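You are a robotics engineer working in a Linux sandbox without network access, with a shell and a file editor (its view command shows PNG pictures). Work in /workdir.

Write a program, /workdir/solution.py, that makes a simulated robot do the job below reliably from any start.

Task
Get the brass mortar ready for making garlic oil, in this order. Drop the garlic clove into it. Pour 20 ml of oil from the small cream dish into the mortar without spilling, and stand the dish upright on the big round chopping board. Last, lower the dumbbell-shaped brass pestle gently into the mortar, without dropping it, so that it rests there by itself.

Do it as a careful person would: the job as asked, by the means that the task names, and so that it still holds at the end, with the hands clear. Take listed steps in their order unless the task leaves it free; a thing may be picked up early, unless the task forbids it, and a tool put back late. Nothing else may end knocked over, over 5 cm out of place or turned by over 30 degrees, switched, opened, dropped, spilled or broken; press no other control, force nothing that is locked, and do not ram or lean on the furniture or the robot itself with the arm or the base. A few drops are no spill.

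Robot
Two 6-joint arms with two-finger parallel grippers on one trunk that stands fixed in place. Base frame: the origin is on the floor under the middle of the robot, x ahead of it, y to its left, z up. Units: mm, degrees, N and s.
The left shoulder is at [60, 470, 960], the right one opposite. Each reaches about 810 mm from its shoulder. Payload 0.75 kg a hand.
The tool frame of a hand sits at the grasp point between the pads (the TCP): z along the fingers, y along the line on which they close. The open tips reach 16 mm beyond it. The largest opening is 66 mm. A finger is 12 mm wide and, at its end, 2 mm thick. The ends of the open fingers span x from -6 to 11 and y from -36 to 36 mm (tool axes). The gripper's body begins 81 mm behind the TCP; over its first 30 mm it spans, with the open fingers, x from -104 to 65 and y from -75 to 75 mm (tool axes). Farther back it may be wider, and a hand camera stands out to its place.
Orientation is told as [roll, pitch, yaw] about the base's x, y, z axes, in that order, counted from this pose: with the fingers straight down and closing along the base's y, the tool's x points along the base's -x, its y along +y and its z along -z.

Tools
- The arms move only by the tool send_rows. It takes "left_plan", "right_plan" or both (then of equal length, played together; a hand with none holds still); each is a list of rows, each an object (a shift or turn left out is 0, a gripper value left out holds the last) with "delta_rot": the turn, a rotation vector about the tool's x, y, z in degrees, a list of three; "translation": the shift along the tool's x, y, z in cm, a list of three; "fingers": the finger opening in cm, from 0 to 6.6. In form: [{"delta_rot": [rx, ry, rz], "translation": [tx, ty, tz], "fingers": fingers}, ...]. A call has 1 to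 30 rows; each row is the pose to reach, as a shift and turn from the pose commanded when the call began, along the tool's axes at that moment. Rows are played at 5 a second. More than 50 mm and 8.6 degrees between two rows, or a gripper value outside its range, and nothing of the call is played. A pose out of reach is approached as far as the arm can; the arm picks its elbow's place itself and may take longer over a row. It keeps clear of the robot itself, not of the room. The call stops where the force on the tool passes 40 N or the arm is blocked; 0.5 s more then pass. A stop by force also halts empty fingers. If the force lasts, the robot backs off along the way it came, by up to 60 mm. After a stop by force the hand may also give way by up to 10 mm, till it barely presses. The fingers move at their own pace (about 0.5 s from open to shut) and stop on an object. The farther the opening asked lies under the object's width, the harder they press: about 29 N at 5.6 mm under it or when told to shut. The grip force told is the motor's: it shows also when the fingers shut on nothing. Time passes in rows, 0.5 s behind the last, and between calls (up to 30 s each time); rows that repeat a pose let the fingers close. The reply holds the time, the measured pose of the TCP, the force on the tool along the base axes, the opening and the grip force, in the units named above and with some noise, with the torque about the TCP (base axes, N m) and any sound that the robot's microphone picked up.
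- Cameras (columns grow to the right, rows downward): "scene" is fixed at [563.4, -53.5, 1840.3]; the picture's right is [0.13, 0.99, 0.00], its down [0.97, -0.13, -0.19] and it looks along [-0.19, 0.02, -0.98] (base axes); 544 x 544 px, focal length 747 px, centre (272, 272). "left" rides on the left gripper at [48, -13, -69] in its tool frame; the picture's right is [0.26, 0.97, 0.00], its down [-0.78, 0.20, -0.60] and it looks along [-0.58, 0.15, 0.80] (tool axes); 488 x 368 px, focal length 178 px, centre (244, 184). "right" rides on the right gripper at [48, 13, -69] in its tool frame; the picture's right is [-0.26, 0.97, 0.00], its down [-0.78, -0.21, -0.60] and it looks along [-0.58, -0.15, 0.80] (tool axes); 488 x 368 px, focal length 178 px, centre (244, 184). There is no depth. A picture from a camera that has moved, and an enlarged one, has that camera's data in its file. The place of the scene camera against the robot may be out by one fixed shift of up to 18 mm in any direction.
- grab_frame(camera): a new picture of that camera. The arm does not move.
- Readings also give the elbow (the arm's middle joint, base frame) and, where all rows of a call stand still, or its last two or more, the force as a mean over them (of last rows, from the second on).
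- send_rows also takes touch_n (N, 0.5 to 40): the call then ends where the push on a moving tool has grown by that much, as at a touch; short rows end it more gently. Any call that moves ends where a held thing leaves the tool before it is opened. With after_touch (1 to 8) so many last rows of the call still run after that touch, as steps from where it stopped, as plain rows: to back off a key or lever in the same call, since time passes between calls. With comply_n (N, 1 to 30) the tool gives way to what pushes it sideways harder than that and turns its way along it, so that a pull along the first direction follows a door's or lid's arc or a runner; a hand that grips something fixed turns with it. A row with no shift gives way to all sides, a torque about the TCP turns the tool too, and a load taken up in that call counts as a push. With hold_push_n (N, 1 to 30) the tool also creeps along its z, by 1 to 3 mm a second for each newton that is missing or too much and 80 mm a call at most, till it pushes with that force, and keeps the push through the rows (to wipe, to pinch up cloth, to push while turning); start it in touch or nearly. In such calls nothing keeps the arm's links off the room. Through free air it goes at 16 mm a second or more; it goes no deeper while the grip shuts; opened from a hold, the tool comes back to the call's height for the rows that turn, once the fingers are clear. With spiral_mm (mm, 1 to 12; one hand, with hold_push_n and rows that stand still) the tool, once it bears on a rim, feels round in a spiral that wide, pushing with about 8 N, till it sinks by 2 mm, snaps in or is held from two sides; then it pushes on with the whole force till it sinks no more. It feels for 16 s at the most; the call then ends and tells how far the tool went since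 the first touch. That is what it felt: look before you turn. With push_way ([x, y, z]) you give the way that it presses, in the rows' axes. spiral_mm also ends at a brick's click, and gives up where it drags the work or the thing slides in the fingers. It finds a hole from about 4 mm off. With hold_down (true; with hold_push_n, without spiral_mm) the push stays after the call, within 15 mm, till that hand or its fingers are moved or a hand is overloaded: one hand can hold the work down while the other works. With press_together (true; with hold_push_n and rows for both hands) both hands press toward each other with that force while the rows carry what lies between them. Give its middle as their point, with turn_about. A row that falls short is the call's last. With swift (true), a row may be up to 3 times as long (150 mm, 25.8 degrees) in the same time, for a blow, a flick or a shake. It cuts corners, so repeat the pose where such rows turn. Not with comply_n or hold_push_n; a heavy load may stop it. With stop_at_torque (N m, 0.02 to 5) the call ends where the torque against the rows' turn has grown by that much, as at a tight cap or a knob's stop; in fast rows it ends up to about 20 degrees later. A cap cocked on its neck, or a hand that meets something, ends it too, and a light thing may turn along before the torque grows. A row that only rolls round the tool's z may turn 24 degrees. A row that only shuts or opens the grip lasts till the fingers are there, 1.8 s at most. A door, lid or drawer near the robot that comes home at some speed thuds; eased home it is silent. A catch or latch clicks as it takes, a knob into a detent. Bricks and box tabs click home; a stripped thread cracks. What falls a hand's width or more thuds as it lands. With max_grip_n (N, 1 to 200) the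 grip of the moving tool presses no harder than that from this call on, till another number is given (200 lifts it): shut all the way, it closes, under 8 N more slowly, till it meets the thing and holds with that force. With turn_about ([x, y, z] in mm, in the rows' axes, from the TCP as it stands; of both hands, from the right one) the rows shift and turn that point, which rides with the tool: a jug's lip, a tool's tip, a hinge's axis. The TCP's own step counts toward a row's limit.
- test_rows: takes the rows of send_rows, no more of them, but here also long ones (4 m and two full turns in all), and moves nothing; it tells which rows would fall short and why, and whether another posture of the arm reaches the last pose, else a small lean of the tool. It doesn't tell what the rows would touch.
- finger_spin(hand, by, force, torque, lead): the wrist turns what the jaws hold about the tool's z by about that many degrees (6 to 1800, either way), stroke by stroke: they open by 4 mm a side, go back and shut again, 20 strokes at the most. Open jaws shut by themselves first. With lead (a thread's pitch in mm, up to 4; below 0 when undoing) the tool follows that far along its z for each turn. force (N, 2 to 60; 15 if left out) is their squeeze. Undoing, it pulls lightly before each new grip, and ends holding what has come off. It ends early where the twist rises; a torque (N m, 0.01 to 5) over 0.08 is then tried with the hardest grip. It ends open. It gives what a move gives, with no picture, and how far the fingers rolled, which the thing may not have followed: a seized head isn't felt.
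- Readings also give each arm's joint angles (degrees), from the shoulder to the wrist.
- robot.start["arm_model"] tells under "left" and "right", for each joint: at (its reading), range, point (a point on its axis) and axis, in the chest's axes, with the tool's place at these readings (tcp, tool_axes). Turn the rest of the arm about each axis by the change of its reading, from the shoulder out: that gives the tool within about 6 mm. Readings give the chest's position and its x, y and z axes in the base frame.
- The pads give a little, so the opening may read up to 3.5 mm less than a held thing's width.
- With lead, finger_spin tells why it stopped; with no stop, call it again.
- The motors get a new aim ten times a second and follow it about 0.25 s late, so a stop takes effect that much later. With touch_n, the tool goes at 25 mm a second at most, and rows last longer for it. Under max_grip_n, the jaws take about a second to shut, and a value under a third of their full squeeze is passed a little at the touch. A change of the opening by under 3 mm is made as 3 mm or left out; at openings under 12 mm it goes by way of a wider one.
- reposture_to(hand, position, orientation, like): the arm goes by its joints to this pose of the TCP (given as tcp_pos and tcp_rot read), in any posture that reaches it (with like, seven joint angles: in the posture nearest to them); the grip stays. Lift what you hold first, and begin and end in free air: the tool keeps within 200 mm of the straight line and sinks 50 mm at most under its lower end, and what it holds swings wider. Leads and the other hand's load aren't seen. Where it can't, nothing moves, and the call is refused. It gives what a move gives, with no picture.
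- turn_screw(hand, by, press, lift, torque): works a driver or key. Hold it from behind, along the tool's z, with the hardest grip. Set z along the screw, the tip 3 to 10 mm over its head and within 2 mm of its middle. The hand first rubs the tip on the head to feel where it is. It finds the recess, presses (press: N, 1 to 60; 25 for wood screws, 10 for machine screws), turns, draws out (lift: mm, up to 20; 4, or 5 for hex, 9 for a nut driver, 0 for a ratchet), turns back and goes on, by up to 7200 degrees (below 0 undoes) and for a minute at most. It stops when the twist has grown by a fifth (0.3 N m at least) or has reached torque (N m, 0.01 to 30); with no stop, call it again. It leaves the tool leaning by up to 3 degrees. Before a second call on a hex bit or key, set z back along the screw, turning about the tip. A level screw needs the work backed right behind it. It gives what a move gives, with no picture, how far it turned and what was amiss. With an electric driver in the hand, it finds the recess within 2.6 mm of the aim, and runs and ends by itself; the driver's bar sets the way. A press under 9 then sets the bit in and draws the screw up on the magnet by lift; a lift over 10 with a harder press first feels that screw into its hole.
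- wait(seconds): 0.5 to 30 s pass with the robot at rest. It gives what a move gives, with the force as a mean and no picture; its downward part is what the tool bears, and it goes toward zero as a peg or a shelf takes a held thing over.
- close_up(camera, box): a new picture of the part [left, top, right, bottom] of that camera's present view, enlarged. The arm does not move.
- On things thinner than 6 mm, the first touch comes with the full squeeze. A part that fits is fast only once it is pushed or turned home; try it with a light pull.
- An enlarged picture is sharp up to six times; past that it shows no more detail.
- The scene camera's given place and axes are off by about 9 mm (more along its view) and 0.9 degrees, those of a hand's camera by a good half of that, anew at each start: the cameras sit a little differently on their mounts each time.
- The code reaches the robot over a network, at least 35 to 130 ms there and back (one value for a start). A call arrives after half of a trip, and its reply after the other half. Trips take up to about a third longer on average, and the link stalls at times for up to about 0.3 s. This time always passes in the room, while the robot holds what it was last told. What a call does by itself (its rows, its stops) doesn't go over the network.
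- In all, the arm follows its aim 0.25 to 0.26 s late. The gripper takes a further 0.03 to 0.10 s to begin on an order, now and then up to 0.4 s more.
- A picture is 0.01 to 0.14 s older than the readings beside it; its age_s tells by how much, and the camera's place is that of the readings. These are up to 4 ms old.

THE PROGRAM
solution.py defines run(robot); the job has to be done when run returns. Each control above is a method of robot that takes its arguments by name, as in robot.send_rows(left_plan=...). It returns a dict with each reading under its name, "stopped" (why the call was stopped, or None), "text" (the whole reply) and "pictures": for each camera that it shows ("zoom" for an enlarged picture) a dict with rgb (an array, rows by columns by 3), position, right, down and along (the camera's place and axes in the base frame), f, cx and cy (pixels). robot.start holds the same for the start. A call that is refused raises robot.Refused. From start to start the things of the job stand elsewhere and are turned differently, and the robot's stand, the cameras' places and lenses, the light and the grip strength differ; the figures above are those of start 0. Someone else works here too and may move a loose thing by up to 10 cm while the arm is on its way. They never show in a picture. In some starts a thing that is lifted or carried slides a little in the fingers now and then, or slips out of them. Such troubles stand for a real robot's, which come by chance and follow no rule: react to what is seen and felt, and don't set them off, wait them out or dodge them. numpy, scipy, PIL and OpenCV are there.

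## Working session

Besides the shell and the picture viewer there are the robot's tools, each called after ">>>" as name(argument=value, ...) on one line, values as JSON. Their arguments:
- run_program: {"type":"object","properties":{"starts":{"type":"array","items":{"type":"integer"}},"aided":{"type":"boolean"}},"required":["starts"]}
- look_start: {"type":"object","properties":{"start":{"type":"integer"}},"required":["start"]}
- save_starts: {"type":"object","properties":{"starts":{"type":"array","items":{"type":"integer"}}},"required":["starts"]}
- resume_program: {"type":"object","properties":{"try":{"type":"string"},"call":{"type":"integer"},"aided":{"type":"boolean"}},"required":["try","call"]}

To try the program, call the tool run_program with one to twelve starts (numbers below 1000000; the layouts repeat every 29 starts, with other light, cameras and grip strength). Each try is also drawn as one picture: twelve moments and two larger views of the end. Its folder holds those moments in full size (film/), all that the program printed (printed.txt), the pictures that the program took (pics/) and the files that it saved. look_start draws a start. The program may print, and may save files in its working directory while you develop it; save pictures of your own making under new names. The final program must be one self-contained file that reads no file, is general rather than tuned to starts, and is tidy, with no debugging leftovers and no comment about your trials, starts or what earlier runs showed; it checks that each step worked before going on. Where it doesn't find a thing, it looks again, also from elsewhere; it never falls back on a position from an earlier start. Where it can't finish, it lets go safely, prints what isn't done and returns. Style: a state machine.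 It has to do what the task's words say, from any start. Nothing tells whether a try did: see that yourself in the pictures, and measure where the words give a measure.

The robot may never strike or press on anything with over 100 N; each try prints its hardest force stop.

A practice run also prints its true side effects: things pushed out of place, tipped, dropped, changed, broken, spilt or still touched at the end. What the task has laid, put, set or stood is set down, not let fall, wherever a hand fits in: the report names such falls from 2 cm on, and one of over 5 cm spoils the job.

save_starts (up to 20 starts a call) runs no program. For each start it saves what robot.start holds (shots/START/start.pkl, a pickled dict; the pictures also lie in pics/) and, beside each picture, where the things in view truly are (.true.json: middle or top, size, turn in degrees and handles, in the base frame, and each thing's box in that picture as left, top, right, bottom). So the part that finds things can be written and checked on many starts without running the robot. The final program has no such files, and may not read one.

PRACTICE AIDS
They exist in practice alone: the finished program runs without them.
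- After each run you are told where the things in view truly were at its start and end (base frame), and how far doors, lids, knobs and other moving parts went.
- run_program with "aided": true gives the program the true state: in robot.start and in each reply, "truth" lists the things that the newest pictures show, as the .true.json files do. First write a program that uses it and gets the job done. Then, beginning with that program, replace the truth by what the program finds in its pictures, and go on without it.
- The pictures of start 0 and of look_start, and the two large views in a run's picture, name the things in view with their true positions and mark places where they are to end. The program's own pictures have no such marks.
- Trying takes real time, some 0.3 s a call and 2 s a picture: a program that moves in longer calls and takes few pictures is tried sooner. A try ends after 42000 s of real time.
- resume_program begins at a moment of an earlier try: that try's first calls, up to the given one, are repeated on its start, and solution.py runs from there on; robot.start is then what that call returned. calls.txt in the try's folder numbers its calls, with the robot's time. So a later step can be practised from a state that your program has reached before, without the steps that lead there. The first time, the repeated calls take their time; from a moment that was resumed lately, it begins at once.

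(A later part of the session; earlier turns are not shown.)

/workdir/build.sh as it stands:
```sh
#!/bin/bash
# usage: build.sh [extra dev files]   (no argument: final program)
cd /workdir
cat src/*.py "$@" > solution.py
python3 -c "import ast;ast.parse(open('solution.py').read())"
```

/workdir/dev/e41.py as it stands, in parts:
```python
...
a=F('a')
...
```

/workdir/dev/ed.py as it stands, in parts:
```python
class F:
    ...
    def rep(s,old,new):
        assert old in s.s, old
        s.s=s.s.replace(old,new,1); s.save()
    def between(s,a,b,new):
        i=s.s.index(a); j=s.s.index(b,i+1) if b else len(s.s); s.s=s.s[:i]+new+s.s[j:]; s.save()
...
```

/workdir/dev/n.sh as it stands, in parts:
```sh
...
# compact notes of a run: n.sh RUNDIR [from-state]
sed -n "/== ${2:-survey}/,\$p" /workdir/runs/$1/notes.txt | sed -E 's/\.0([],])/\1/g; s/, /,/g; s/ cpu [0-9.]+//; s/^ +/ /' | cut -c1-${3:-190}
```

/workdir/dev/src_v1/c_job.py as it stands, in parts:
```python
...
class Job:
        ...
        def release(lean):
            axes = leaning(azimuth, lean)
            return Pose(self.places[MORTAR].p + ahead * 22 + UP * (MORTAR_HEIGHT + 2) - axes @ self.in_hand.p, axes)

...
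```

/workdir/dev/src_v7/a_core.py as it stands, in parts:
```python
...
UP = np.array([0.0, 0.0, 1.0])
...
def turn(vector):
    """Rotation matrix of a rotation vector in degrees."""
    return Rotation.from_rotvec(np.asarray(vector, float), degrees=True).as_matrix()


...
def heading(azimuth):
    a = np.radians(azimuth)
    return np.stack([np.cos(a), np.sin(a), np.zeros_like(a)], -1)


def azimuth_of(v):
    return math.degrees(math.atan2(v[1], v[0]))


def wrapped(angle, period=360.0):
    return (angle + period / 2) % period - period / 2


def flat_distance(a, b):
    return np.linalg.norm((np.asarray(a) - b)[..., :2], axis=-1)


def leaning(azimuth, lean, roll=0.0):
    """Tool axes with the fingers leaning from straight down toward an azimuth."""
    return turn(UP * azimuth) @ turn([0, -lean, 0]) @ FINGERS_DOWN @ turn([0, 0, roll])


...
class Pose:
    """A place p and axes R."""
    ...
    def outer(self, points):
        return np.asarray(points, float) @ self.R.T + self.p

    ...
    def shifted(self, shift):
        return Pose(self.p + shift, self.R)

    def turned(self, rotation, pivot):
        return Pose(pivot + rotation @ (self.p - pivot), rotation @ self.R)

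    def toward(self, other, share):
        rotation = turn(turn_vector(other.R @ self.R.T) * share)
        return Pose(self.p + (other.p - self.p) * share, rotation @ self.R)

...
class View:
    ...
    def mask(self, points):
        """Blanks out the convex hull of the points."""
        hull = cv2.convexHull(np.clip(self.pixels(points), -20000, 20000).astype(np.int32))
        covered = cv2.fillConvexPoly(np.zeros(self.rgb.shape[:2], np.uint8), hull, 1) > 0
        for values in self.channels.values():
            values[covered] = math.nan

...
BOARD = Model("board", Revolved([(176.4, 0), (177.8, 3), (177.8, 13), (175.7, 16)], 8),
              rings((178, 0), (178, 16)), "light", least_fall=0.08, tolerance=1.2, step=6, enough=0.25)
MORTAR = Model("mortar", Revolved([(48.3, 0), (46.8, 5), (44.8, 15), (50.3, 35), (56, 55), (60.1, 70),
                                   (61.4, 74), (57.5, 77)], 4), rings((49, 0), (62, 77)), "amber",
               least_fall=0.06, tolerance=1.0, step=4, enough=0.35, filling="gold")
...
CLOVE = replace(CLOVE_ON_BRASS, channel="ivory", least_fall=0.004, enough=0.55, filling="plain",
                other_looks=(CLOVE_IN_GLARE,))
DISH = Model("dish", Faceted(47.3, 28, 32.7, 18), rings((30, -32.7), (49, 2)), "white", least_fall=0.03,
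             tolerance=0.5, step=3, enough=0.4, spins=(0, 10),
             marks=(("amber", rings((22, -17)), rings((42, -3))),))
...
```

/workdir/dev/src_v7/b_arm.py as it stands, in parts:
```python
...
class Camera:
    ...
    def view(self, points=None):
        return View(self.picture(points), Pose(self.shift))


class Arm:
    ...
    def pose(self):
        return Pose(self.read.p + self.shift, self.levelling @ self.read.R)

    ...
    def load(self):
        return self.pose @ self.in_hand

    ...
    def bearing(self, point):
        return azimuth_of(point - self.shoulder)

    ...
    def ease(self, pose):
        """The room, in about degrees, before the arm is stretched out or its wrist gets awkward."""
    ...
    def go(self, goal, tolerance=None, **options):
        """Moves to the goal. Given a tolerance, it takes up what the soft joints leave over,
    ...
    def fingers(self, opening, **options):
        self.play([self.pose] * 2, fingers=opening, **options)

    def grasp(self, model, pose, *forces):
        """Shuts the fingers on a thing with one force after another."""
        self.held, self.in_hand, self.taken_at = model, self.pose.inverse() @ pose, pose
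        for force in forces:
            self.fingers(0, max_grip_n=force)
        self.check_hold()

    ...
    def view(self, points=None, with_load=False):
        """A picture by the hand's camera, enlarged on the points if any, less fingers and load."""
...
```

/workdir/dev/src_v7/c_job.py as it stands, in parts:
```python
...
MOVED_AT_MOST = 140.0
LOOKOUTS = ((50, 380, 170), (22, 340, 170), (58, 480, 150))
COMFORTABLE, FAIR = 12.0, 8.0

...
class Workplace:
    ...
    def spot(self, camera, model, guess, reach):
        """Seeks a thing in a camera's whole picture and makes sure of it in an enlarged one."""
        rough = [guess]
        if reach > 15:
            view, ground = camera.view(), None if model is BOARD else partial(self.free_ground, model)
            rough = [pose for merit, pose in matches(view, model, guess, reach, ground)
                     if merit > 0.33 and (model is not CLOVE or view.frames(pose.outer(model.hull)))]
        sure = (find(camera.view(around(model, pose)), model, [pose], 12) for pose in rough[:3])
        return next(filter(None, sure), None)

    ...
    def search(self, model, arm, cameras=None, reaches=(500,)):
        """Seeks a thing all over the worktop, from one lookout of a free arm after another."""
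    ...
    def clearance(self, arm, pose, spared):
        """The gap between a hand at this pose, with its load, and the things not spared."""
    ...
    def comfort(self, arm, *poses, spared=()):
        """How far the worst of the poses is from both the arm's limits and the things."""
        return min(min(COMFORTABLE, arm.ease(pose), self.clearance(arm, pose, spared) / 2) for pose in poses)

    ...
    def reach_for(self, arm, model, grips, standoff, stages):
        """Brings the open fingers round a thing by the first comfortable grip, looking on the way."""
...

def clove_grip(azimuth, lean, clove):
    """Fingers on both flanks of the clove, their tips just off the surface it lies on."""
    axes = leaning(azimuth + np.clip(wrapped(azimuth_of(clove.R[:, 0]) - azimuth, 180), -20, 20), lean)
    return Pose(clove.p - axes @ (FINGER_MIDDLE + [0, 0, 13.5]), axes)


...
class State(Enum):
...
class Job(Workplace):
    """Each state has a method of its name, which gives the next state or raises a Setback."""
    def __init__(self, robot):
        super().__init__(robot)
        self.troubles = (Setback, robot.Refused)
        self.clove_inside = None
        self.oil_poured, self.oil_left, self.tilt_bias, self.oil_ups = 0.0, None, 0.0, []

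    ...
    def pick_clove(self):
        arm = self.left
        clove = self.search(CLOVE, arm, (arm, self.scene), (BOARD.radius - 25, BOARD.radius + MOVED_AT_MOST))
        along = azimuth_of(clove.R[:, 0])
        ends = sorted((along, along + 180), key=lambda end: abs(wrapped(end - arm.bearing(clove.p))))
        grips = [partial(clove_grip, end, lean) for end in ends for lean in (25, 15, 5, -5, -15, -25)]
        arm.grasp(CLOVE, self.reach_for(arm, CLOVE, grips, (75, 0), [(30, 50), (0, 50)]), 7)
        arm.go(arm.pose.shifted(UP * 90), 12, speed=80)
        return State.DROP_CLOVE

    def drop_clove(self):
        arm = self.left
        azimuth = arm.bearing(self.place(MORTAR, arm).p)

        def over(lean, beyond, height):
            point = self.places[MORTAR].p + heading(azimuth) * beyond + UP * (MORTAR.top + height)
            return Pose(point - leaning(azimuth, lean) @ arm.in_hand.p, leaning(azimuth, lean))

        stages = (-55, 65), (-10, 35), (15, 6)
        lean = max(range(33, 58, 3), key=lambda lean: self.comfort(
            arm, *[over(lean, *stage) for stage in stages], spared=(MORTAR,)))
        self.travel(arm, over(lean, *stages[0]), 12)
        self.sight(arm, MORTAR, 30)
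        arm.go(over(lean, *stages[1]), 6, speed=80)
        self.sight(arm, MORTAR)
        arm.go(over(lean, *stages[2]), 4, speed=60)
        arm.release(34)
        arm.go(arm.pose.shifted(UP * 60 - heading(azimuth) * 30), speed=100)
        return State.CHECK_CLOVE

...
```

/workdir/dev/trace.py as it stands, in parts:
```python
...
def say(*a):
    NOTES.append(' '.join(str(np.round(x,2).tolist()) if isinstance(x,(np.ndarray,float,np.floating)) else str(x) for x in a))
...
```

```bash
cd /workdir/dev; cat > e30.py <<'EOF'
from ed import F
c=F('c')
c.rep('''            view, ground = camera.view(), None if model is BOARD else partial(self.free_ground, model)
''','''            view, ground = camera.view(), None if model is BOARD else partial(self.free_ground, model)
            for other in {MORTAR, DISH} & set(self.places) if model is CLOVE else ():
                view.mask(self.places[other].outer(other.hull))
''')
c.rep('''def clove_grip(azimuth, lean, clove):
    """Fingers on both flanks of the clove, their tips just off the surface it lies on."""
    axes = leaning(azimuth + np.clip(wrapped(azimuth_of(clove.R[:, 0]) - azimuth, 180), -20, 20), lean)
''','''def clove_grip(azimuth, skew, lean, clove):
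    """Fingers on the clove's flanks, or skew to them, their tips just off the surface it lies on."""
    axes = leaning(azimuth + skew + np.clip(wrapped(azimuth_of(clove.R[:, 0]) - azimuth, 180), -20, 20), lean)
''')
c.between('''        clove = self.search(CLOVE, arm, (arm, self.scene)''','''        arm.go(arm.pose.shifted(UP * 90), 12, speed=80)''','''        clove = self.search(CLOVE, arm, next(self.clove_cameras), (BOARD.radius - 25, BOARD.radius + MOVED_AT_MOST))
        along = azimuth_of(clove.R[:, 0])

        def grips(skew):
            ends = sorted((along, along + 180), key=lambda end: abs(wrapped(end + skew - arm.bearing(clove.p))))
            return [partial(clove_grip, end, skew, lean) for end in ends for lean in (25, 15, 5, -5, -15, -25, 35, -35)]

        def room(skew):
            return max(self.comfort(arm, grip(clove), grip(clove) @ Pose([0, 0, -75]), spared=(CLOVE, BOARD))
                       for grip in grips(skew))

        skew = max((0, -20, 20, 90, 75, 105), key=lambda skew: min(room(skew), TIGHT))
        arm.grasp(CLOVE, self.reach_for(arm, CLOVE, grips(skew), (75, 0), [(30, 50), (0, 50)]), 7)
''')
c.rep("COMFORTABLE, FAIR = 12.0, 8.0","COMFORTABLE, FAIR, TIGHT = 12.0, 8.0, 3.0")
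c.rep('''        self.clove_inside = None
''','''        self.clove_cameras = itertools.cycle(itertools.permutations((self.left, self.scene)))
        self.clove_inside = None
''')
c.rep("        arm.release(34)\n","        arm.release(arm.opening + 17)\n")
EOF
cat ed.py; python3 e30.py; cd ..; diff src/c_job.py dev/src_v7/c_job.py; grep -h -A0 "RELEASE clove" -B1 runs/025_start*/notes.txt | grep -o "op [0-9.]*" | head -20; ls runs | tail -5
```

```text
class F:
    def __init__(s,n): s.p='/workdir/src/'+{'a':'a_core.py','b':'b_arm.py','c':'c_job.py'}[n]; s.s=open(s.p).read()
    def rep(s,old,new):
        assert old in s.s, old
        s.s=s.s.replace(old,new,1); s.save()
    def between(s,a,b,new):
        i=s.s.index(a); j=s.s.index(b,i+1) if b else len(s.s); s.s=s.s[:i]+new+s.s[j:]; s.save()
    def save(s): open(s.p,'w').write(s.s)
8c8
< COMFORTABLE, FAIR, TIGHT = 12.0, 8.0, 3.0
---
> COMFORTABLE, FAIR = 12.0, 8.0
45,46d44
<             for other in {MORTAR, DISH} & set(self.places) if model is CLOVE else ():
<                 view.mask(self.places[other].outer(other.hull))
176,178c174,176
< def clove_grip(azimuth, skew, lean, clove):
<     """Fingers on the clove's flanks, or skew to them, their tips just off the surface it lies on."""
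<     axes = leaning(azimuth + skew + np.clip(wrapped(azimuth_of(clove.R[:, 0]) - azimuth, 180), -20, 20), lean)
---
> def clove_grip(azimuth, lean, clove):
>     """Fingers on both flanks of the clove, their tips just off the surface it lies on."""
>     axes = leaning(azimuth + np.clip(wrapped(azimuth_of(clove.R[:, 0]) - azimuth, 180), -20, 20), lean)
240d237
<         self.clove_cameras = itertools.cycle(itertools.permutations((self.left, self.scene)))
296c293
<         clove = self.search(CLOVE, arm, next(self.clove_cameras), (BOARD.radius - 25, BOARD.radius + MOVED_AT_MOST))
---
>         clove = self.search(CLOVE, arm, (arm, self.scene), (BOARD.radius - 25, BOARD.radius + MOVED_AT_MOST))
298,308c295,297
< 
<         def grips(skew):
<             ends = sorted((along, along + 180), key=lambda end: abs(wrapped(end + skew - arm.bearing(clove.p))))
<             return [partial(clove_grip, end, skew, lean) for end in ends for lean in (25, 15, 5, -5, -15, -25, 35, -35)]
< 
<         def room(skew):
<             return max(self.comfort(arm, grip(clove), grip(clove) @ Pose([0, 0, -75]), spared=(CLOVE, BOARD))
<                        for grip in grips(skew))
< 
<         skew = max((0, -20, 20, 90, 75, 105), key=lambda skew: min(room(skew), TIGHT))
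<         arm.grasp(CLOVE, self.reach_for(arm, CLOVE, grips(skew), (75, 0), [(30, 50), (0, 50)]), 7)
---
>         ends = sorted((along, along + 180), key=lambda end: abs(wrapped(end - arm.bearing(clove.p))))
>         grips = [partial(clove_grip, end, lean) for end in ends for lean in (25, 15, 5, -5, -15, -25)]
>         arm.grasp(CLOVE, self.reach_for(arm, CLOVE, grips, (75, 0), [(30, 50), (0, 50)]), 7)
328c317
<         arm.release(arm.opening + 17)
---
>         arm.release(34)
028_start86023
028_start88953
028_start91883
028_start94813
028_start97745grep: runs/025_start*/notes.txt: No such file or directory
```

```bash
cd /workdir; cat > dev/inject_clove.py <<'EOF'

# ---- injected clove drop (dev only); the run ends once the clove is in the mortar
import zlib as _z
_DONE=set()
_drop=Job.drop_clove
def _drop2(s):
    if not _DONE:
        _DONE.add(1); a=s.left; m=s.places[MORTAR].p
        for _ in range(500):
            d=heading(RNG.uniform(0,360))*RNG.uniform(0,90); yaw=RNG.uniform(-90,90)
            g=a.pose.turned(turn(UP*yaw),a.pose.p).shifted(d)
            if 75<flat_distance(g.p,m)<RNG.choice([100,100,200]) and a.ease(g)>3 and a.ease(a.pose.toward(g,.5))>3 and s.clearance(a,g,(BOARD,))>8: break
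        else: g=a.pose
        a.go(g); say('INJECT drop clove',a.load.p,azimuth_of(a.load.R[:,0])); print('dropped at',a.load.p.round(),round(azimuth_of(a.load.R[:,0])))
        a.fingers(45); a.fingers(0)
    return _drop(s)
Job.drop_clove=_drop2
def _end(s): return State.DONE
Job.pick_dish=_end
_run0=run
def run(robot):
    global RNG
    RNG=np.random.default_rng(_z.crc32(np.asarray(robot.start['pictures']['scene']['rgb']).tobytes()))
    _run0(robot)
EOF
./build.sh dev/inject_clove.py dev/trace.py
```

```text
(no output)
```

>>> run_program(starts=[1008,3,0,1,2,4,5,6], aided=true)

```text
start 1008: the program ran to its end; ended at 118 s after 73 calls; force stops 0; side effects: none; picture: runs/029_start1008/film.png
truly, at the start (base frame, mm): garlic clove middle [483.0, 65.0, 874.0], turned -88.0 degrees; brass mortar middle [545.0, -55.0, 905.0], turned -90.0 degrees; oil dish middle [518.0, -211.0, 867.0], turned -168.0 degrees; chopping board middle [585.0, 35.0, 858.0], turned -90.0 degrees; pestle middle [655.0, -200.0, 934.0], turned -90.0 degrees; dish rag middle [479.0, -396.0, 868.0], its own corners [[519.0, -329.0, 854.0], [484.0, -416.0, 853.0], [414.0, -448.0, 826.0], [410.0, -304.0, 844.0]], 32% lying open; chilli squeeze bottle middle [505.0, -498.0, 955.0], turned -90.0 degrees
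truly, at the end (base frame, mm): garlic clove middle [532.0, -49.0, 890.0], turned 74.0 degrees; brass mortar middle [546.0, -55.0, 905.0], turned -90.0 degrees; oil dish middle [518.0, -211.0, 867.0], turned -168.0 degrees; chopping board middle [585.0, 35.0, 858.0], turned -90.0 degrees; pestle middle [655.0, -200.0, 934.0], turned -90.0 degrees; dish rag middle [479.0, -396.0, 868.0], its own corners [[519.0, -329.0, 854.0], [484.0, -416.0, 853.0], [414.0, -448.0, 826.0], [410.0, -304.0, 844.0]], 32% lying open; chilli squeeze bottle middle [505.0, -498.0, 955.0], turned -90.0 degrees
truly, parts that move: cabinet drawer slides from 0 (shut) to 260 (open) mm: 0 at the start, 0 to 0 on the way, 0 at the end
dropped at [498. 134. 962.] -88
Could not drop the clove into the mortar: the clove is not in the fingers.
Could not see the clove in the mortar: the clove is not in the mortar.
Done: the mortar holds the clove, 0.0 ml of oil and the pestle.

start 3: the program ran to its end; ended at 93 s after 64 calls; force stops 0; side effects: none; picture: runs/029_start3/film.png
truly, at the start (base frame, mm): garlic clove middle [483.0, 115.0, 874.0], turned -88.0 degrees; brass mortar middle [545.0, -5.0, 905.0], turned -90.0 degrees; oil dish middle [594.0, -273.0, 867.0], turned 174.0 degrees; chopping board middle [585.0, 85.0, 858.0], turned -90.0 degrees; pestle middle [655.0, -150.0, 934.0], turned -90.0 degrees; dish rag middle [479.0, -346.0, 868.0], its own corners [[519.0, -279.0, 854.0], [484.0, -366.0, 853.0], [414.0, -398.0, 826.0], [410.0, -254.0, 844.0]], 32% lying open
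truly, at the end (base frame, mm): garlic clove middle [550.0, -2.0, 890.0], turned -159.0 degrees; brass mortar middle [545.0, -5.0, 905.0], turned -90.0 degrees; oil dish middle [594.0, -273.0, 867.0], turned 174.0 degrees; chopping board middle [585.0, 85.0, 858.0], turned -90.0 degrees; pestle middle [655.0, -150.0, 934.0], turned -90.0 degrees; dish rag middle [479.0, -346.0, 868.0], its own corners [[519.0, -279.0, 854.0], [484.0, -366.0, 853.0], [414.0, -398.0, 826.0], [410.0, -254.0, 844.0]], 32% lying open
truly, parts that move: cabinet drawer slides from 0 (shut) to 260 (open) mm: 0 at the start, 0 to 0 on the way, 0 at the end
dropped at [476. 177. 974.] -91
Could not drop the clove into the mortar: the clove is not in the fingers.
Could not see the clove in the mortar: the clove is not in the mortar.
Done: the mortar holds the clove, 0.0 ml of oil and the pestle.

start 0: the program ran to its end; ended at 137 s after 97 calls; force stops 0; side effects: none; picture: runs/029_start0/film.png
truly, at the start (base frame, mm): garlic clove middle [433.0, 65.0, 874.0], turned -88.0 degrees; brass mortar middle [495.0, -55.0, 905.0], turned -90.0 degrees; oil dish middle [423.0, -219.0, 867.0], turned -95.0 degrees; chopping board middle [535.0, 35.0, 858.0], turned -90.0 degrees; pestle middle [605.0, -200.0, 934.0], turned -90.0 degrees; dish rag middle [429.0, -396.0, 868.0], its own corners [[469.0, -329.0, 854.0], [434.0, -416.0, 853.0], [364.0, -448.0, 826.0], [360.0, -304.0, 844.0]], 32% lying open; chilli squeeze bottle middle [455.0, -498.0, 955.0], turned -90.0 degrees; bag clip middle [611.0, -200.0, 1473.0], turned -90.0 degrees
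truly, at the end (base frame, mm): garlic clove middle [500.0, -64.0, 890.0], turned 21.0 degrees; brass mortar middle [495.0, -55.0, 905.0], turned -90.0 degrees; oil dish middle [423.0, -219.0, 867.0], turned -95.0 degrees; chopping board middle [535.0, 35.0, 858.0], turned -90.0 degrees; pestle middle [605.0, -200.0, 934.0], turned -90.0 degrees; dish rag middle [429.0, -396.0, 868.0], its own corners [[469.0, -329.0, 854.0], [434.0, -416.0, 853.0], [364.0, -448.0, 826.0], [360.0, -304.0, 844.0]], 32% lying open; chilli squeeze bottle middle [455.0, -498.0, 955.0], turned -90.0 degrees; bag clip middle [611.0, -200.0, 1473.0], turned -90.0 degrees
truly, parts that move: cabinet drawer slides from 0 (shut) to 260 (open) mm: 0 at the start, 0 to 0 on the way, 0 at the end
dropped at [417.  61. 991.] 49
Could not drop the clove into the mortar: the clove is not in the fingers.
Could not see the clove in the mortar: the clove is not in the mortar.
Could not pick up the clove: the clove is not in the fingers.
Done: the mortar holds the clove, 0.0 ml of oil and the pestle.

start 1: the program ran to its end; ended at 97 s after 68 calls; force stops 0; side effects: none; picture: runs/029_start1/film.png
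truly, at the start (base frame, mm): garlic clove middle [483.0, 115.0, 874.0], turned -88.0 degrees; brass mortar middle [545.0, -5.0, 905.0], turned -90.0 degrees; oil dish middle [606.0, -257.0, 867.0], turned 73.0 degrees; chopping board middle [585.0, 85.0, 858.0], turned -90.0 degrees; pestle middle [655.0, -150.0, 934.0], turned -90.0 degrees; dish rag middle [479.0, -346.0, 868.0], its own corners [[519.0, -279.0, 854.0], [484.0, -366.0, 853.0], [414.0, -398.0, 826.0], [410.0, -254.0, 844.0]], 32% lying open
truly, at the end (base frame, mm): garlic clove middle [532.0, 11.0, 890.0], turned 100.0 degrees; brass mortar middle [545.0, -5.0, 905.0], turned -90.0 degrees; oil dish middle [606.0, -257.0, 867.0], turned 73.0 degrees; chopping board middle [585.0, 85.0, 858.0], turned -90.0 degrees; pestle middle [655.0, -150.0, 934.0], turned -90.0 degrees; dish rag middle [479.0, -346.0, 868.0], its own corners [[519.0, -279.0, 854.0], [484.0, -366.0, 853.0], [414.0, -398.0, 826.0], [410.0, -254.0, 844.0]], 32% lying open; sink scraper middle [628.0, 396.0, 859.0], turned -88.0 degrees
truly, parts that move: cabinet drawer slides from 0 (shut) to 260 (open) mm: 0 at the start, 0 to 0 on the way, 0 at the end
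dropped at [475. 131. 966.] 164
Could not drop the clove into the mortar: the clove is not in the fingers.
Could not see the clove in the mortar: the clove is not in the mortar.
Done: the mortar holds the clove, 0.0 ml of oil and the pestle.

start 2: the program ran to its end; ended at 234 s after 146 calls; force stops 1, the hardest at 44 N; side effects: mortar was pushed out of place; picture: runs/029_start2/film.png
truly, at the start (base frame, mm): garlic clove middle [483.0, 65.0, 874.0], turned -88.0 degrees; brass mortar middle [545.0, -55.0, 905.0], turned -90.0 degrees; oil dish middle [487.0, -228.0, 867.0], turned -161.0 degrees; chopping board middle [585.0, 35.0, 858.0], turned -90.0 degrees; pestle middle [655.0, -200.0, 934.0], turned -90.0 degrees; dish rag middle [479.0, -396.0, 868.0], its own corners [[519.0, -329.0, 854.0], [484.0, -416.0, 853.0], [414.0, -448.0, 826.0], [410.0, -304.0, 844.0]], 32% lying open; sink tap knob middle [723.0, 465.0, 1172.0], turned to 0.0 degrees (shut 0.0, open 120.0); chilli squeeze bottle middle [505.0, -498.0, 955.0], turned -90.0 degrees
truly, at the end (base frame, mm): garlic clove middle [597.0, -2.0, 874.0], turned 71.0 degrees; brass mortar middle [562.0, -87.0, 905.0], turned -123.0 degrees; oil dish middle [487.0, -228.0, 867.0], turned -161.0 degrees; chopping board middle [585.0, 35.0, 858.0], turned -90.0 degrees; pestle middle [655.0, -200.0, 934.0], turned -90.0 degrees; carrier bag middle [846.0, -20.0, 1236.0], turned -90.0 degrees; carrier bag middle [856.0, 53.0, 1229.0], turned -77.0 degrees; cabinet drawer middle [549.0, 83.0, 688.0], slid to 0.0 (shut 0.0, open 260.0); sink scraper middle [628.0, 346.0, 859.0], turned -88.0 degrees; dish rag middle [479.0, -396.0, 868.0], its own corners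 [[519.0, -329.0, 854.0], [484.0, -416.0, 853.0], [414.0, -448.0, 826.0], [410.0, -304.0, 844.0]], 32% lying open; chilli squeeze bottle middle [505.0, -498.0, 955.0], turned -90.0 degrees
truly, parts that move: sink tap knob turns from 0 (shut) to 120 (open) degrees: 0 at the start, 0 to 0 on the way, 0 at the end; cabinet drawer slides from 0 (shut) to 260 (open) mm: 0 at the start, 0 to 0 on the way, 0 at the end
dropped at [484.  74. 967.] 154
Could not drop the clove into the mortar: the clove is not in the fingers.
Could not see the clove in the mortar: the clove is not in the mortar.
Could not pick up the clove: the left arm met too much force or was blocked.
Could not pick up the clove: the clove is not to be seen where it was.
Could not pick up the clove: the clove is not to be seen where it was.
Could not pick up the clove: the left arm cannot reach there.
Could not pick up the clove: the left arm cannot reach there.
Could not pick up the clove: the left arm cannot reach there.
Not done: pick up the clove; drop the clove into the mortar; see the clove in the mortar; pick up the dish; pour the oil into the mortar; stand the dish on the board; see the dish on the board; pick up the pestle; lower the pestle into the mortar; see the pestle rest in the mortar.

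start 4: the program ran to its end; ended at 413 s after 347 calls; force stops 0; side effects: none; picture: runs/029_start4/film.png
truly, at the start (base frame, mm): garlic clove middle [433.0, 65.0, 874.0], turned -88.0 degrees; brass mortar middle [495.0, -55.0, 905.0], turned -90.0 degrees; oil dish middle [433.0, -213.0, 867.0], turned -10.0 degrees; chopping board middle [535.0, 35.0, 858.0], turned -90.0 degrees; pestle middle [605.0, -200.0, 934.0], turned -90.0 degrees; dish rag middle [429.0, -396.0, 868.0], its own corners [[469.0, -329.0, 854.0], [434.0, -416.0, 853.0], [364.0, -448.0, 826.0], [360.0, -304.0, 844.0]], 32% lying open; chilli squeeze bottle middle [455.0, -498.0, 955.0], turned -90.0 degrees
truly, at the end (base frame, mm): garlic clove middle [434.0, -141.0, 857.0], turned 149.0 degrees; brass mortar middle [514.0, -35.0, 905.0], turned -96.0 degrees; oil dish middle [433.0, -213.0, 867.0], turned -10.0 degrees; chopping board middle [548.0, 52.0, 858.0], turned -92.0 degrees; pestle middle [605.0, -200.0, 934.0], turned -90.0 degrees; dish rag middle [429.0, -396.0, 868.0], its own corners [[469.0, -329.0, 854.0], [434.0, -416.0, 853.0], [364.0, -448.0, 826.0], [360.0, -304.0, 844.0]], 32% lying open; chilli squeeze bottle middle [455.0, -498.0, 955.0], turned -90.0 degrees; cabinet drawer middle [499.0, 83.0, 688.0], slid to 0.0 (shut 0.0, open 260.0); carrier bag middle [796.0, -20.0, 1236.0], turned -90.0 degrees
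truly, parts that move: cabinet drawer slides from 0 (shut) to 260 (open) mm: 0 at the start, 0 to 0 on the way, 0 at the end; tall cabinet door turns from 0 (shut) to 88 (open) degrees: 0 at the start, 0 to 0 on the way, 0 at the end; sink tap knob turns from 0 (shut) to 120 (open) degrees: 0 at the start, 0 to 0 on the way, 0 at the end
dropped at [423.  52. 985.] 66
Could not drop the clove into the mortar: the clove is not in the fingers.
Could not see the clove in the mortar: the clove is not in the mortar.
Could not pick up the clove: the clove is not in the fingers.
Could not pick up the clove: the left arm cannot reach there.
Could not pick up the clove: the clove is not in the fingers.
Could not pick up the clove: the left arm cannot reach there.
Could not pick up the clove: the left arm cannot reach there.
Could not pick up the clove: the clove is not to be seen where it was.
Not done: pick up the clove; drop the clove into the mortar; see the clove in the mortar; pick up the dish; pour the oil into the mortar; stand the dish on the board; see the dish on the board; pick up the pestle; lower the pestle into the mortar; see the pestle rest in the mortar.

start 5: the program ran to its end; ended at 118 s after 78 calls; force stops 0; side effects: none; picture: runs/029_start5/film.png
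truly, at the start (base frame, mm): garlic clove middle [483.0, 115.0, 874.0], turned -88.0 degrees; brass mortar middle [545.0, -5.0, 905.0], turned -90.0 degrees; oil dish middle [622.0, -245.0, 867.0], turned 177.0 degrees; chopping board middle [585.0, 85.0, 858.0], turned -90.0 degrees; pestle middle [655.0, -150.0, 934.0], turned -90.0 degrees; dish rag middle [479.0, -346.0, 868.0], its own corners [[519.0, -279.0, 854.0], [484.0, -366.0, 853.0], [414.0, -398.0, 826.0], [410.0, -254.0, 844.0]], 32% lying open; chilli squeeze bottle middle [505.0, -448.0, 955.0], turned -90.0 degrees
truly, at the end (base frame, mm): garlic clove middle [531.0, -21.0, 890.0], turned 91.0 degrees; brass mortar middle [545.0, -5.0, 905.0], turned -90.0 degrees; oil dish middle [622.0, -245.0, 867.0], turned 177.0 degrees; chopping board middle [585.0, 85.0, 858.0], turned -90.0 degrees; pestle middle [655.0, -150.0, 934.0], turned -90.0 degrees; dish rag middle [479.0, -346.0, 868.0], its own corners [[519.0, -279.0, 854.0], [484.0, -366.0, 853.0], [414.0, -398.0, 826.0], [410.0, -254.0, 844.0]], 32% lying open; chilli squeeze bottle middle [505.0, -448.0, 955.0], turned -90.0 degrees; sink scraper middle [628.0, 396.0, 859.0], turned -88.0 degrees
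truly, parts that move: cabinet drawer slides from 0 (shut) to 260 (open) mm: 0 at the start, 0 to 0 on the way, 0 at the end
dropped at [488.  61. 987.] 10
Could not drop the clove into the mortar: the clove is not in the fingers.
Could not see the clove in the mortar: the clove is not in the mortar.
Could not pick up the clove: the left arm cannot reach there.
Done: the mortar holds the clove, 0.0 ml of oil and the pestle.

start 6: the program ran to its end; ended at 105 s after 72 calls; force stops 0; side effects: none; picture: runs/029_start6/film.png
truly, at the start (base frame, mm): garlic clove middle [483.0, 165.0, 874.0], turned -88.0 degrees; brass mortar middle [545.0, 45.0, 905.0], turned -90.0 degrees; oil dish middle [534.0, -119.0, 867.0], turned 103.0 degrees; chopping board middle [585.0, 135.0, 858.0], turned -90.0 degrees; pestle middle [655.0, -100.0, 934.0], turned -90.0 degrees; dish rag middle [479.0, -296.0, 868.0], its own corners [[519.0, -229.0, 854.0], [484.0, -316.0, 853.0], [414.0, -348.0, 826.0], [410.0, -204.0, 844.0]], 32% lying open; chilli squeeze bottle middle [505.0, -398.0, 955.0], turned -90.0 degrees
truly, at the end (base frame, mm): garlic clove middle [540.0, 16.0, 891.0], turned 155.0 degrees; brass mortar middle [545.0, 45.0, 905.0], turned -90.0 degrees; oil dish middle [534.0, -119.0, 867.0], turned 103.0 degrees; chopping board middle [585.0, 135.0, 858.0], turned -90.0 degrees; pestle middle [655.0, -100.0, 934.0], turned -90.0 degrees; dish rag middle [479.0, -296.0, 868.0], its own corners [[519.0, -229.0, 854.0], [484.0, -316.0, 853.0], [414.0, -348.0, 826.0], [410.0, -204.0, 844.0]], 32% lying open; chilli squeeze bottle middle [505.0, -398.0, 955.0], turned -90.0 degrees
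truly, parts that move: cabinet drawer slides from 0 (shut) to 260 (open) mm: 0 at the start, 0 to 0 on the way, 0 at the end
dropped at [486. 158. 983.] 176
Could not drop the clove into the mortar: the clove is not in the fingers.
Could not see the clove in the mortar: the clove is not in the mortar.
Done: the mortar holds the clove, 0.0 ml of oil and the pestle.
```

```bash
cd /workdir; sed -n '/INJECT/,$p' runs/029_start2/notes.txt | sed -E 's/\.0([],])/\1/g; s/, /,/g; s/ cpu [0-9.]+//; s/^ +/ /' | cut -c1-170 | sed -n 1,75p
```

```text
INJECT drop clove [484.18,73.91,967.35] 153.61
 #30 l n2 d [0,0,0] -> [483.4,73.7,981.4] [1.7,-22.4,-30.2] F [5.6,-5.6,-3.6] op 45.4 0.1 q [46,32,62,-8,66,18]  t 33.6
 #31 l n2 d [0,0,0] -> [483.5,73.8,981.9] [1.7,-22.4,-30.2] F [7.6,-8,-1.3] op 0.0 2.7 q [46,32,62,-8,66,18]  t 37.3
 #32 l n8 d [-65.1,-62.5,-10.9] -> [501.5,-8.9,1020.2] [1.8,-50.3,-48.4] F [12.6,-14.6,3.4] op 0.0 2.7 q [48,30,68,-2,31,2]  t 39.7
RELEASE clove [506.62,-13.49,1008.4] tilt 29.07
 #33 l n2 d [0,0,0] -> [501.5,-9,1019.8] [2,-50.5,-48.6] F [12.5,-12.5,4.3] op 25.0 0.1 q [48,30,69,-3,31,2]  t 41.0
!! the clove is not in the fingers
== check_clove
 #34 l n20 d [-8.6,14.6,40.2] -> [534.8,-26.1,1014.2] [-46.1,-0.6,42.5] F [-20.2,22,-7.6] op 66.1 0.0 q [46,41,47,1,45,88]  t 45.9
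 ? #35 mortar reach 15 merit [2.61] [552.1,-45.1,856.8] moved [8.8,9,-4.4] tilt 1.72
 ? #35 clove reach 33 merit [0.52,0.46,0.28] [527.6,-61.5,881.4] moved [-24.4,-15.7,0.1] tilt 1.69
 #36 l n30 d [-79.9,215.4,-387.9] -> [305.5,342.2,1125.8] [1.1,-15.3,-26.4] F [8.7,-6.6,7.3] op 66.1 0.2 q [29,-24,103,-2,86,2]  t 53.2
 #37 l n2 d [3.7,2.6,-2.3] -> [302.8,346.9,1126.8] [1.5,-15,-27.3] F [9.4,-6.1,6.4] op 66.1 0.1 q [28,-25,103,-2,87,1]  t 54.2
 ? #38 mortar reach 12 merit [2.71] [543.6,-55.1,864.1] moved [0.3,-1,2.9] tilt 0.42
 ? #39 mortar reach 15 merit [2.69] [543.6,-55.1,864] moved [0.1,0,2.8] tilt 0.34
 ? #39 clove reach 33 merit [0.46,0.4,0.36,0.36] [517.7,-69.8,888.5] moved [-25.8,-14.8,0] tilt 0.37
!! the clove is not in the mortar
== pick_clove
 ? #40 clove reach 153.0 merit [2,1.07,1.06] [594.2,-4.5,869.6] moved [9.6,-38.6,24.4] tilt 0.07
 ? #41 clove reach 12 merit [0.51] [605.7,5.7,869.6] moved [11.5,10.2,0] tilt 0.08
 ? #42 clove reach 12 merit [0.24,0] [558.3,5.4,869.6] moved [4.7,-4.8,0] tilt 0.04
 ? #43 clove reach 12 merit [0.46,0,0] [636.2,-62.7,869.7] moved [7.8,6.2,-0] tilt 0.01
 ? #44 clove reach 153.0 merit [1.42,1.41,1.09,0.94,0.76] [455.6,-25.4,869.6] moved [-129,-59.5,24.4] tilt 0.04
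 ? #45 clove reach 12 merit [0.07,-0.01] [461,-29.7,869.6] moved [5.4,-4.4,0] tilt 0.04
 ? #46 clove reach 12 merit [0.71,0.08,-0] [456.5,-55.9,869.6] moved [1.7,-10.4,-0] tilt 0.1
 ? #47 clove reach 12 merit [0.19,0.05,0.01] [458.9,15.1,869.8] moved [0.9,-15.7,0] tilt 0.02
 #48 l n7 d [-76.4,-149.1,13.2] -> [299.1,184.2,1128.5] [1.2,-14.3,-50.2] F [-7.6,10.1,-11.3] op 66.1 0.1 q [51,-6,85,-1,87,1]  t 62.1
 ? #49 clove reach 153.0 merit [1.94,1.16,0.92] [594.2,-4.5,869.6] moved [9.6,-38.6,24.4] tilt 0.07
 ? #50 clove reach 12 merit [0.61,0.29] [595.4,-3.3,869.5] moved [1.1,1.2,-0.1] tilt 0.11
 ? #51 clove reach 12 merit [0.3,0.06] [558.7,8,869.7] moved [5.6,-3,0] tilt 0.02
 ? #52 clove reach 12 merit [0.46,0] [636.4,-59.4,869.8] moved [1.5,4.8,-0] tilt 0.08
 ? #53 clove reach 153.0 merit [1.72,1.44,1.17,0.58] [584.6,-13.5,869.6] moved [-0,-47.6,24.4] tilt 0.05
 ? #54 clove reach 12 merit [1.82] [587.4,-7.3,869] moved [2.8,6.1,-0.6] tilt 0.71
 #55 l n14 d [-138.1,42.5,36.1] -> [424,99.3,1129.5] [1.9,-22.4,-44] F [-15.9,16.1,-14.9] op 66.1 0.1 q [47,20,52,-3,86,3]  t 70.2
 #56 l n9 d [-62,21.9,227.9] -> [548.3,20.6,943.9] [2.2,-30.8,-36.3] F [-17.8,16.2,-2] op 66.1 0.0 q [45,48,42,-7,60,11]  t 72.7
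 cal left [3.14,1.16,4.36] 0.81
 ? #58 clove reach 30 merit [1.53,1.19,0.13] [598.3,7.2,868.2] moved [11,14.5,-0.7] tilt 0.19
 ? #59 clove reach 12 merit [1.64] [600.2,6,867.2] moved [1.9,-1.2,-1.1] tilt 0.26
 #60 l n7 d [-4.3,21.7,49.3] -> [581.2,4.8,928.9] [0,-34.7,-48] F [-1.1,-6.8,11.1] op 50.8 1.7 q [40,58,26,5,61,-9]  t 75.8
 #61 l n5 d [22.6,15,14] -> [585.5,21.5,915.1] [0.4,-32.6,-48.2] F [17,-23.5,20.8] op 50.8 2.2 q [39,57,30,5,60,-10]  t 77.5
 #62 l n2 d [6.6,0.5,8.3] -> [585.5,21.8,914.9] [0.4,-32,-48.3] F [-18.7,7.4,15.2] op 50.8 2.8 q [39,58,28,5,62,-10]  t 78.6
 ? #63 clove reach 12 merit [1.22] [602.6,1.8,866.8] moved [2.5,-4.2,-0.4] tilt 0.07
 #64 l n11 d [0.9,-1.3,41.1] -> [595,9.5,917.5] [1.5,-34.3,-46.3] F [-8.6,0.5,27.9] op 50.8 2.0 q [40,66,13,2,67,-6]  t 81.3
 #65 l n7 d [16.8,-1,34.4] -> [599.2,7.6,915.6] [-0.4,-35.9,-42.1] F [10.6,-9.5,0.5] op 50.0 0.0 q [40,64,18,2,62,-2] stopped in row 4 (left hand): the force on the tool 
!! the left arm met too much force or was blocked
 #66 l n17 d [-24.8,0.2,-61.4] -> [588.3,18.6,966.8] [-0.1,-35,-43] F [13.3,-9.8,-3.9] op 50.0 0.0 q [40,59,17,2,68,-3]  t 86.8
 #67 l n12 d [-14,0.7,-74.5] -> [565.1,40.7,1032.5] [-0.1,-34.3,-43] F [-1.6,-0.2,-9.2] op 50.0 0.0 q [40,47,28,2,71,-3]  t 89.8
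== pick_clove
 ? #68 clove reach 153.0 merit [1.11,0.71,0.47,0.37] [602.2,6.9,869.2] moved [17.6,-27.2,24] tilt 0.14
 ? #69 clove reach 12 merit [1.09,0.09] [600,5.7,868.9] moved [-2.2,-1.2,-0.3] tilt 0.13
 #70 l n26 d [41.3,-1.9,-28.2] -> [528.2,74.5,1040.2] [0.3,-35,-43.2] F [19.3,-15.7,5.1] op 66.1 0.1 q [40,29,59,2,57,-4]  t 98.1
 #71 l n30 d [5.1,-8.3,4.9] -> [518.4,72.9,1052.3] [30.3,3.6,-133.5] F [-18.4,17.6,-10.4] op 66.1 0.0 q [42,32,50,-2,67,-93]  t 104.8
 #72 l n7 d [-0.9,-0.5,0.5] -> [518.5,72.9,1052.5] [29.3,9,-141.6] F [-12.6,12.1,-5.3] op 66.1 0.0 q [42,32,50,-3,67,-102]  t 106.8
 #73 l n25 d [-14.4,-8.1,123.8] -> [554.3,32.9,940.8] [-2.2,31.5,147.8] F [-7.7,7.6,1.2] op 66.1 0.1 q [44,47,46,-10,58,-164]  t 112.5
 cal left [3.14,1.16,4.36] 0.81
 ? #75 clove reach 30 merit [0.71,0.43,0.42] [609.1,9.4,869.3] moved [9.1,3.7,0.3] tilt 0.06
 ? #76 clove reach 12 merit [0.62,0.06] [601.1,3.7,868.1] moved [-8,-5.7,-1.2] tilt 0.14
 ? #77 clove reach 12 merit [0.19] [637.4,-6,869.4] moved [7.1,-8.8,-0.5] tilt 0.13
 ? #78 clove reach 12 merit [0.55,0.02] [602.2,44.4,869.5] moved [-10.6,7.8,-0.2] tilt 0.01
 ? #79 clove reach 140.0 merit [1.19,1.09,0.41] [684.2,-43.8,869.7] moved [84.2,-49.4,0.8] tilt 0.01
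 ? #80 clove reach 12 merit [0.95,0.04] [647.4,-129.1,869.7] moved [6.9,0,-0] tilt 0.04
 ? #81 clove reach 12 merit [0.23,0.03] [571,79.5,869.8] moved [4.9,-2.4,0.1] tilt 0.0
!! the clove is not to be seen where it was
 #82 l n17 d [22,-2.1,-63.3] -> [543.4,38.5,978] [-2.9,29.2,147.5] F [-3.2,3.2,-9.7] op 66.1 0.1 q [44,45,40,-9,66,-166]  t 120.3
 #83 l n13 d [11.6,-2.7,-76] -> [519.7,52.7,1050.3] [-2.9,29.3,147.5] F [-0.9,1.9,-9.9] op 66.1 0.0 q [45,39,38,-9,75,-166]  t 123.5
== pick_clove
 ? #84 clove reach 153.0 merit [0.96,0.93,0.81,0.73,0.54,0.49] [589.3,35.9,869.9] moved [4.7,1.8,24.7] tilt 0.14
 ? #85 clove reach 12 merit [0.4,0] [587.5,28.7,869.9] moved [-1.8,-7.2,0] tilt 0.22
 ? #86 clove reach 12 merit [0.39] [617.8,91.8,869.6] moved [3,-1.6,0] tilt 0.13
 ? #87 clove reach 12 merit [0.27,0,0] [634.3,-59.8,869.7] moved [-0,-0.4,0] tilt 0.02
 ? #88 clove reach 153.0 merit [1,0.75,0.71,0.66,0.65,0.6,0.47,0.45] [634.4,-43,870.1] moved [49.8,-77.1,24.9] tilt 0.1
 ? #89 clove reach 12 merit [0.3] [634.9,-49.6,870.1] moved [0.5,-6.6,-0] tilt 0.13
 ? #90 clove reach 12 merit [0.26] [674.3,-32,870.1] moved [2.8,-1.7,0.1] tilt 0.07
 ? #91 clove reach 12 merit [0.16] [636.3,-18.5,870.1] moved [4.6,-12.9,0] tilt 0.21
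 #92 l n30 d [-91.6,-0.2,-98.4] -> [408.3,117.3,1099.4] [19.3,8,-126.7] F [14.4,-15.8,6.7] op 66.1 0.0 q [50,16,63,-12,83,-78]  t 135.8
```

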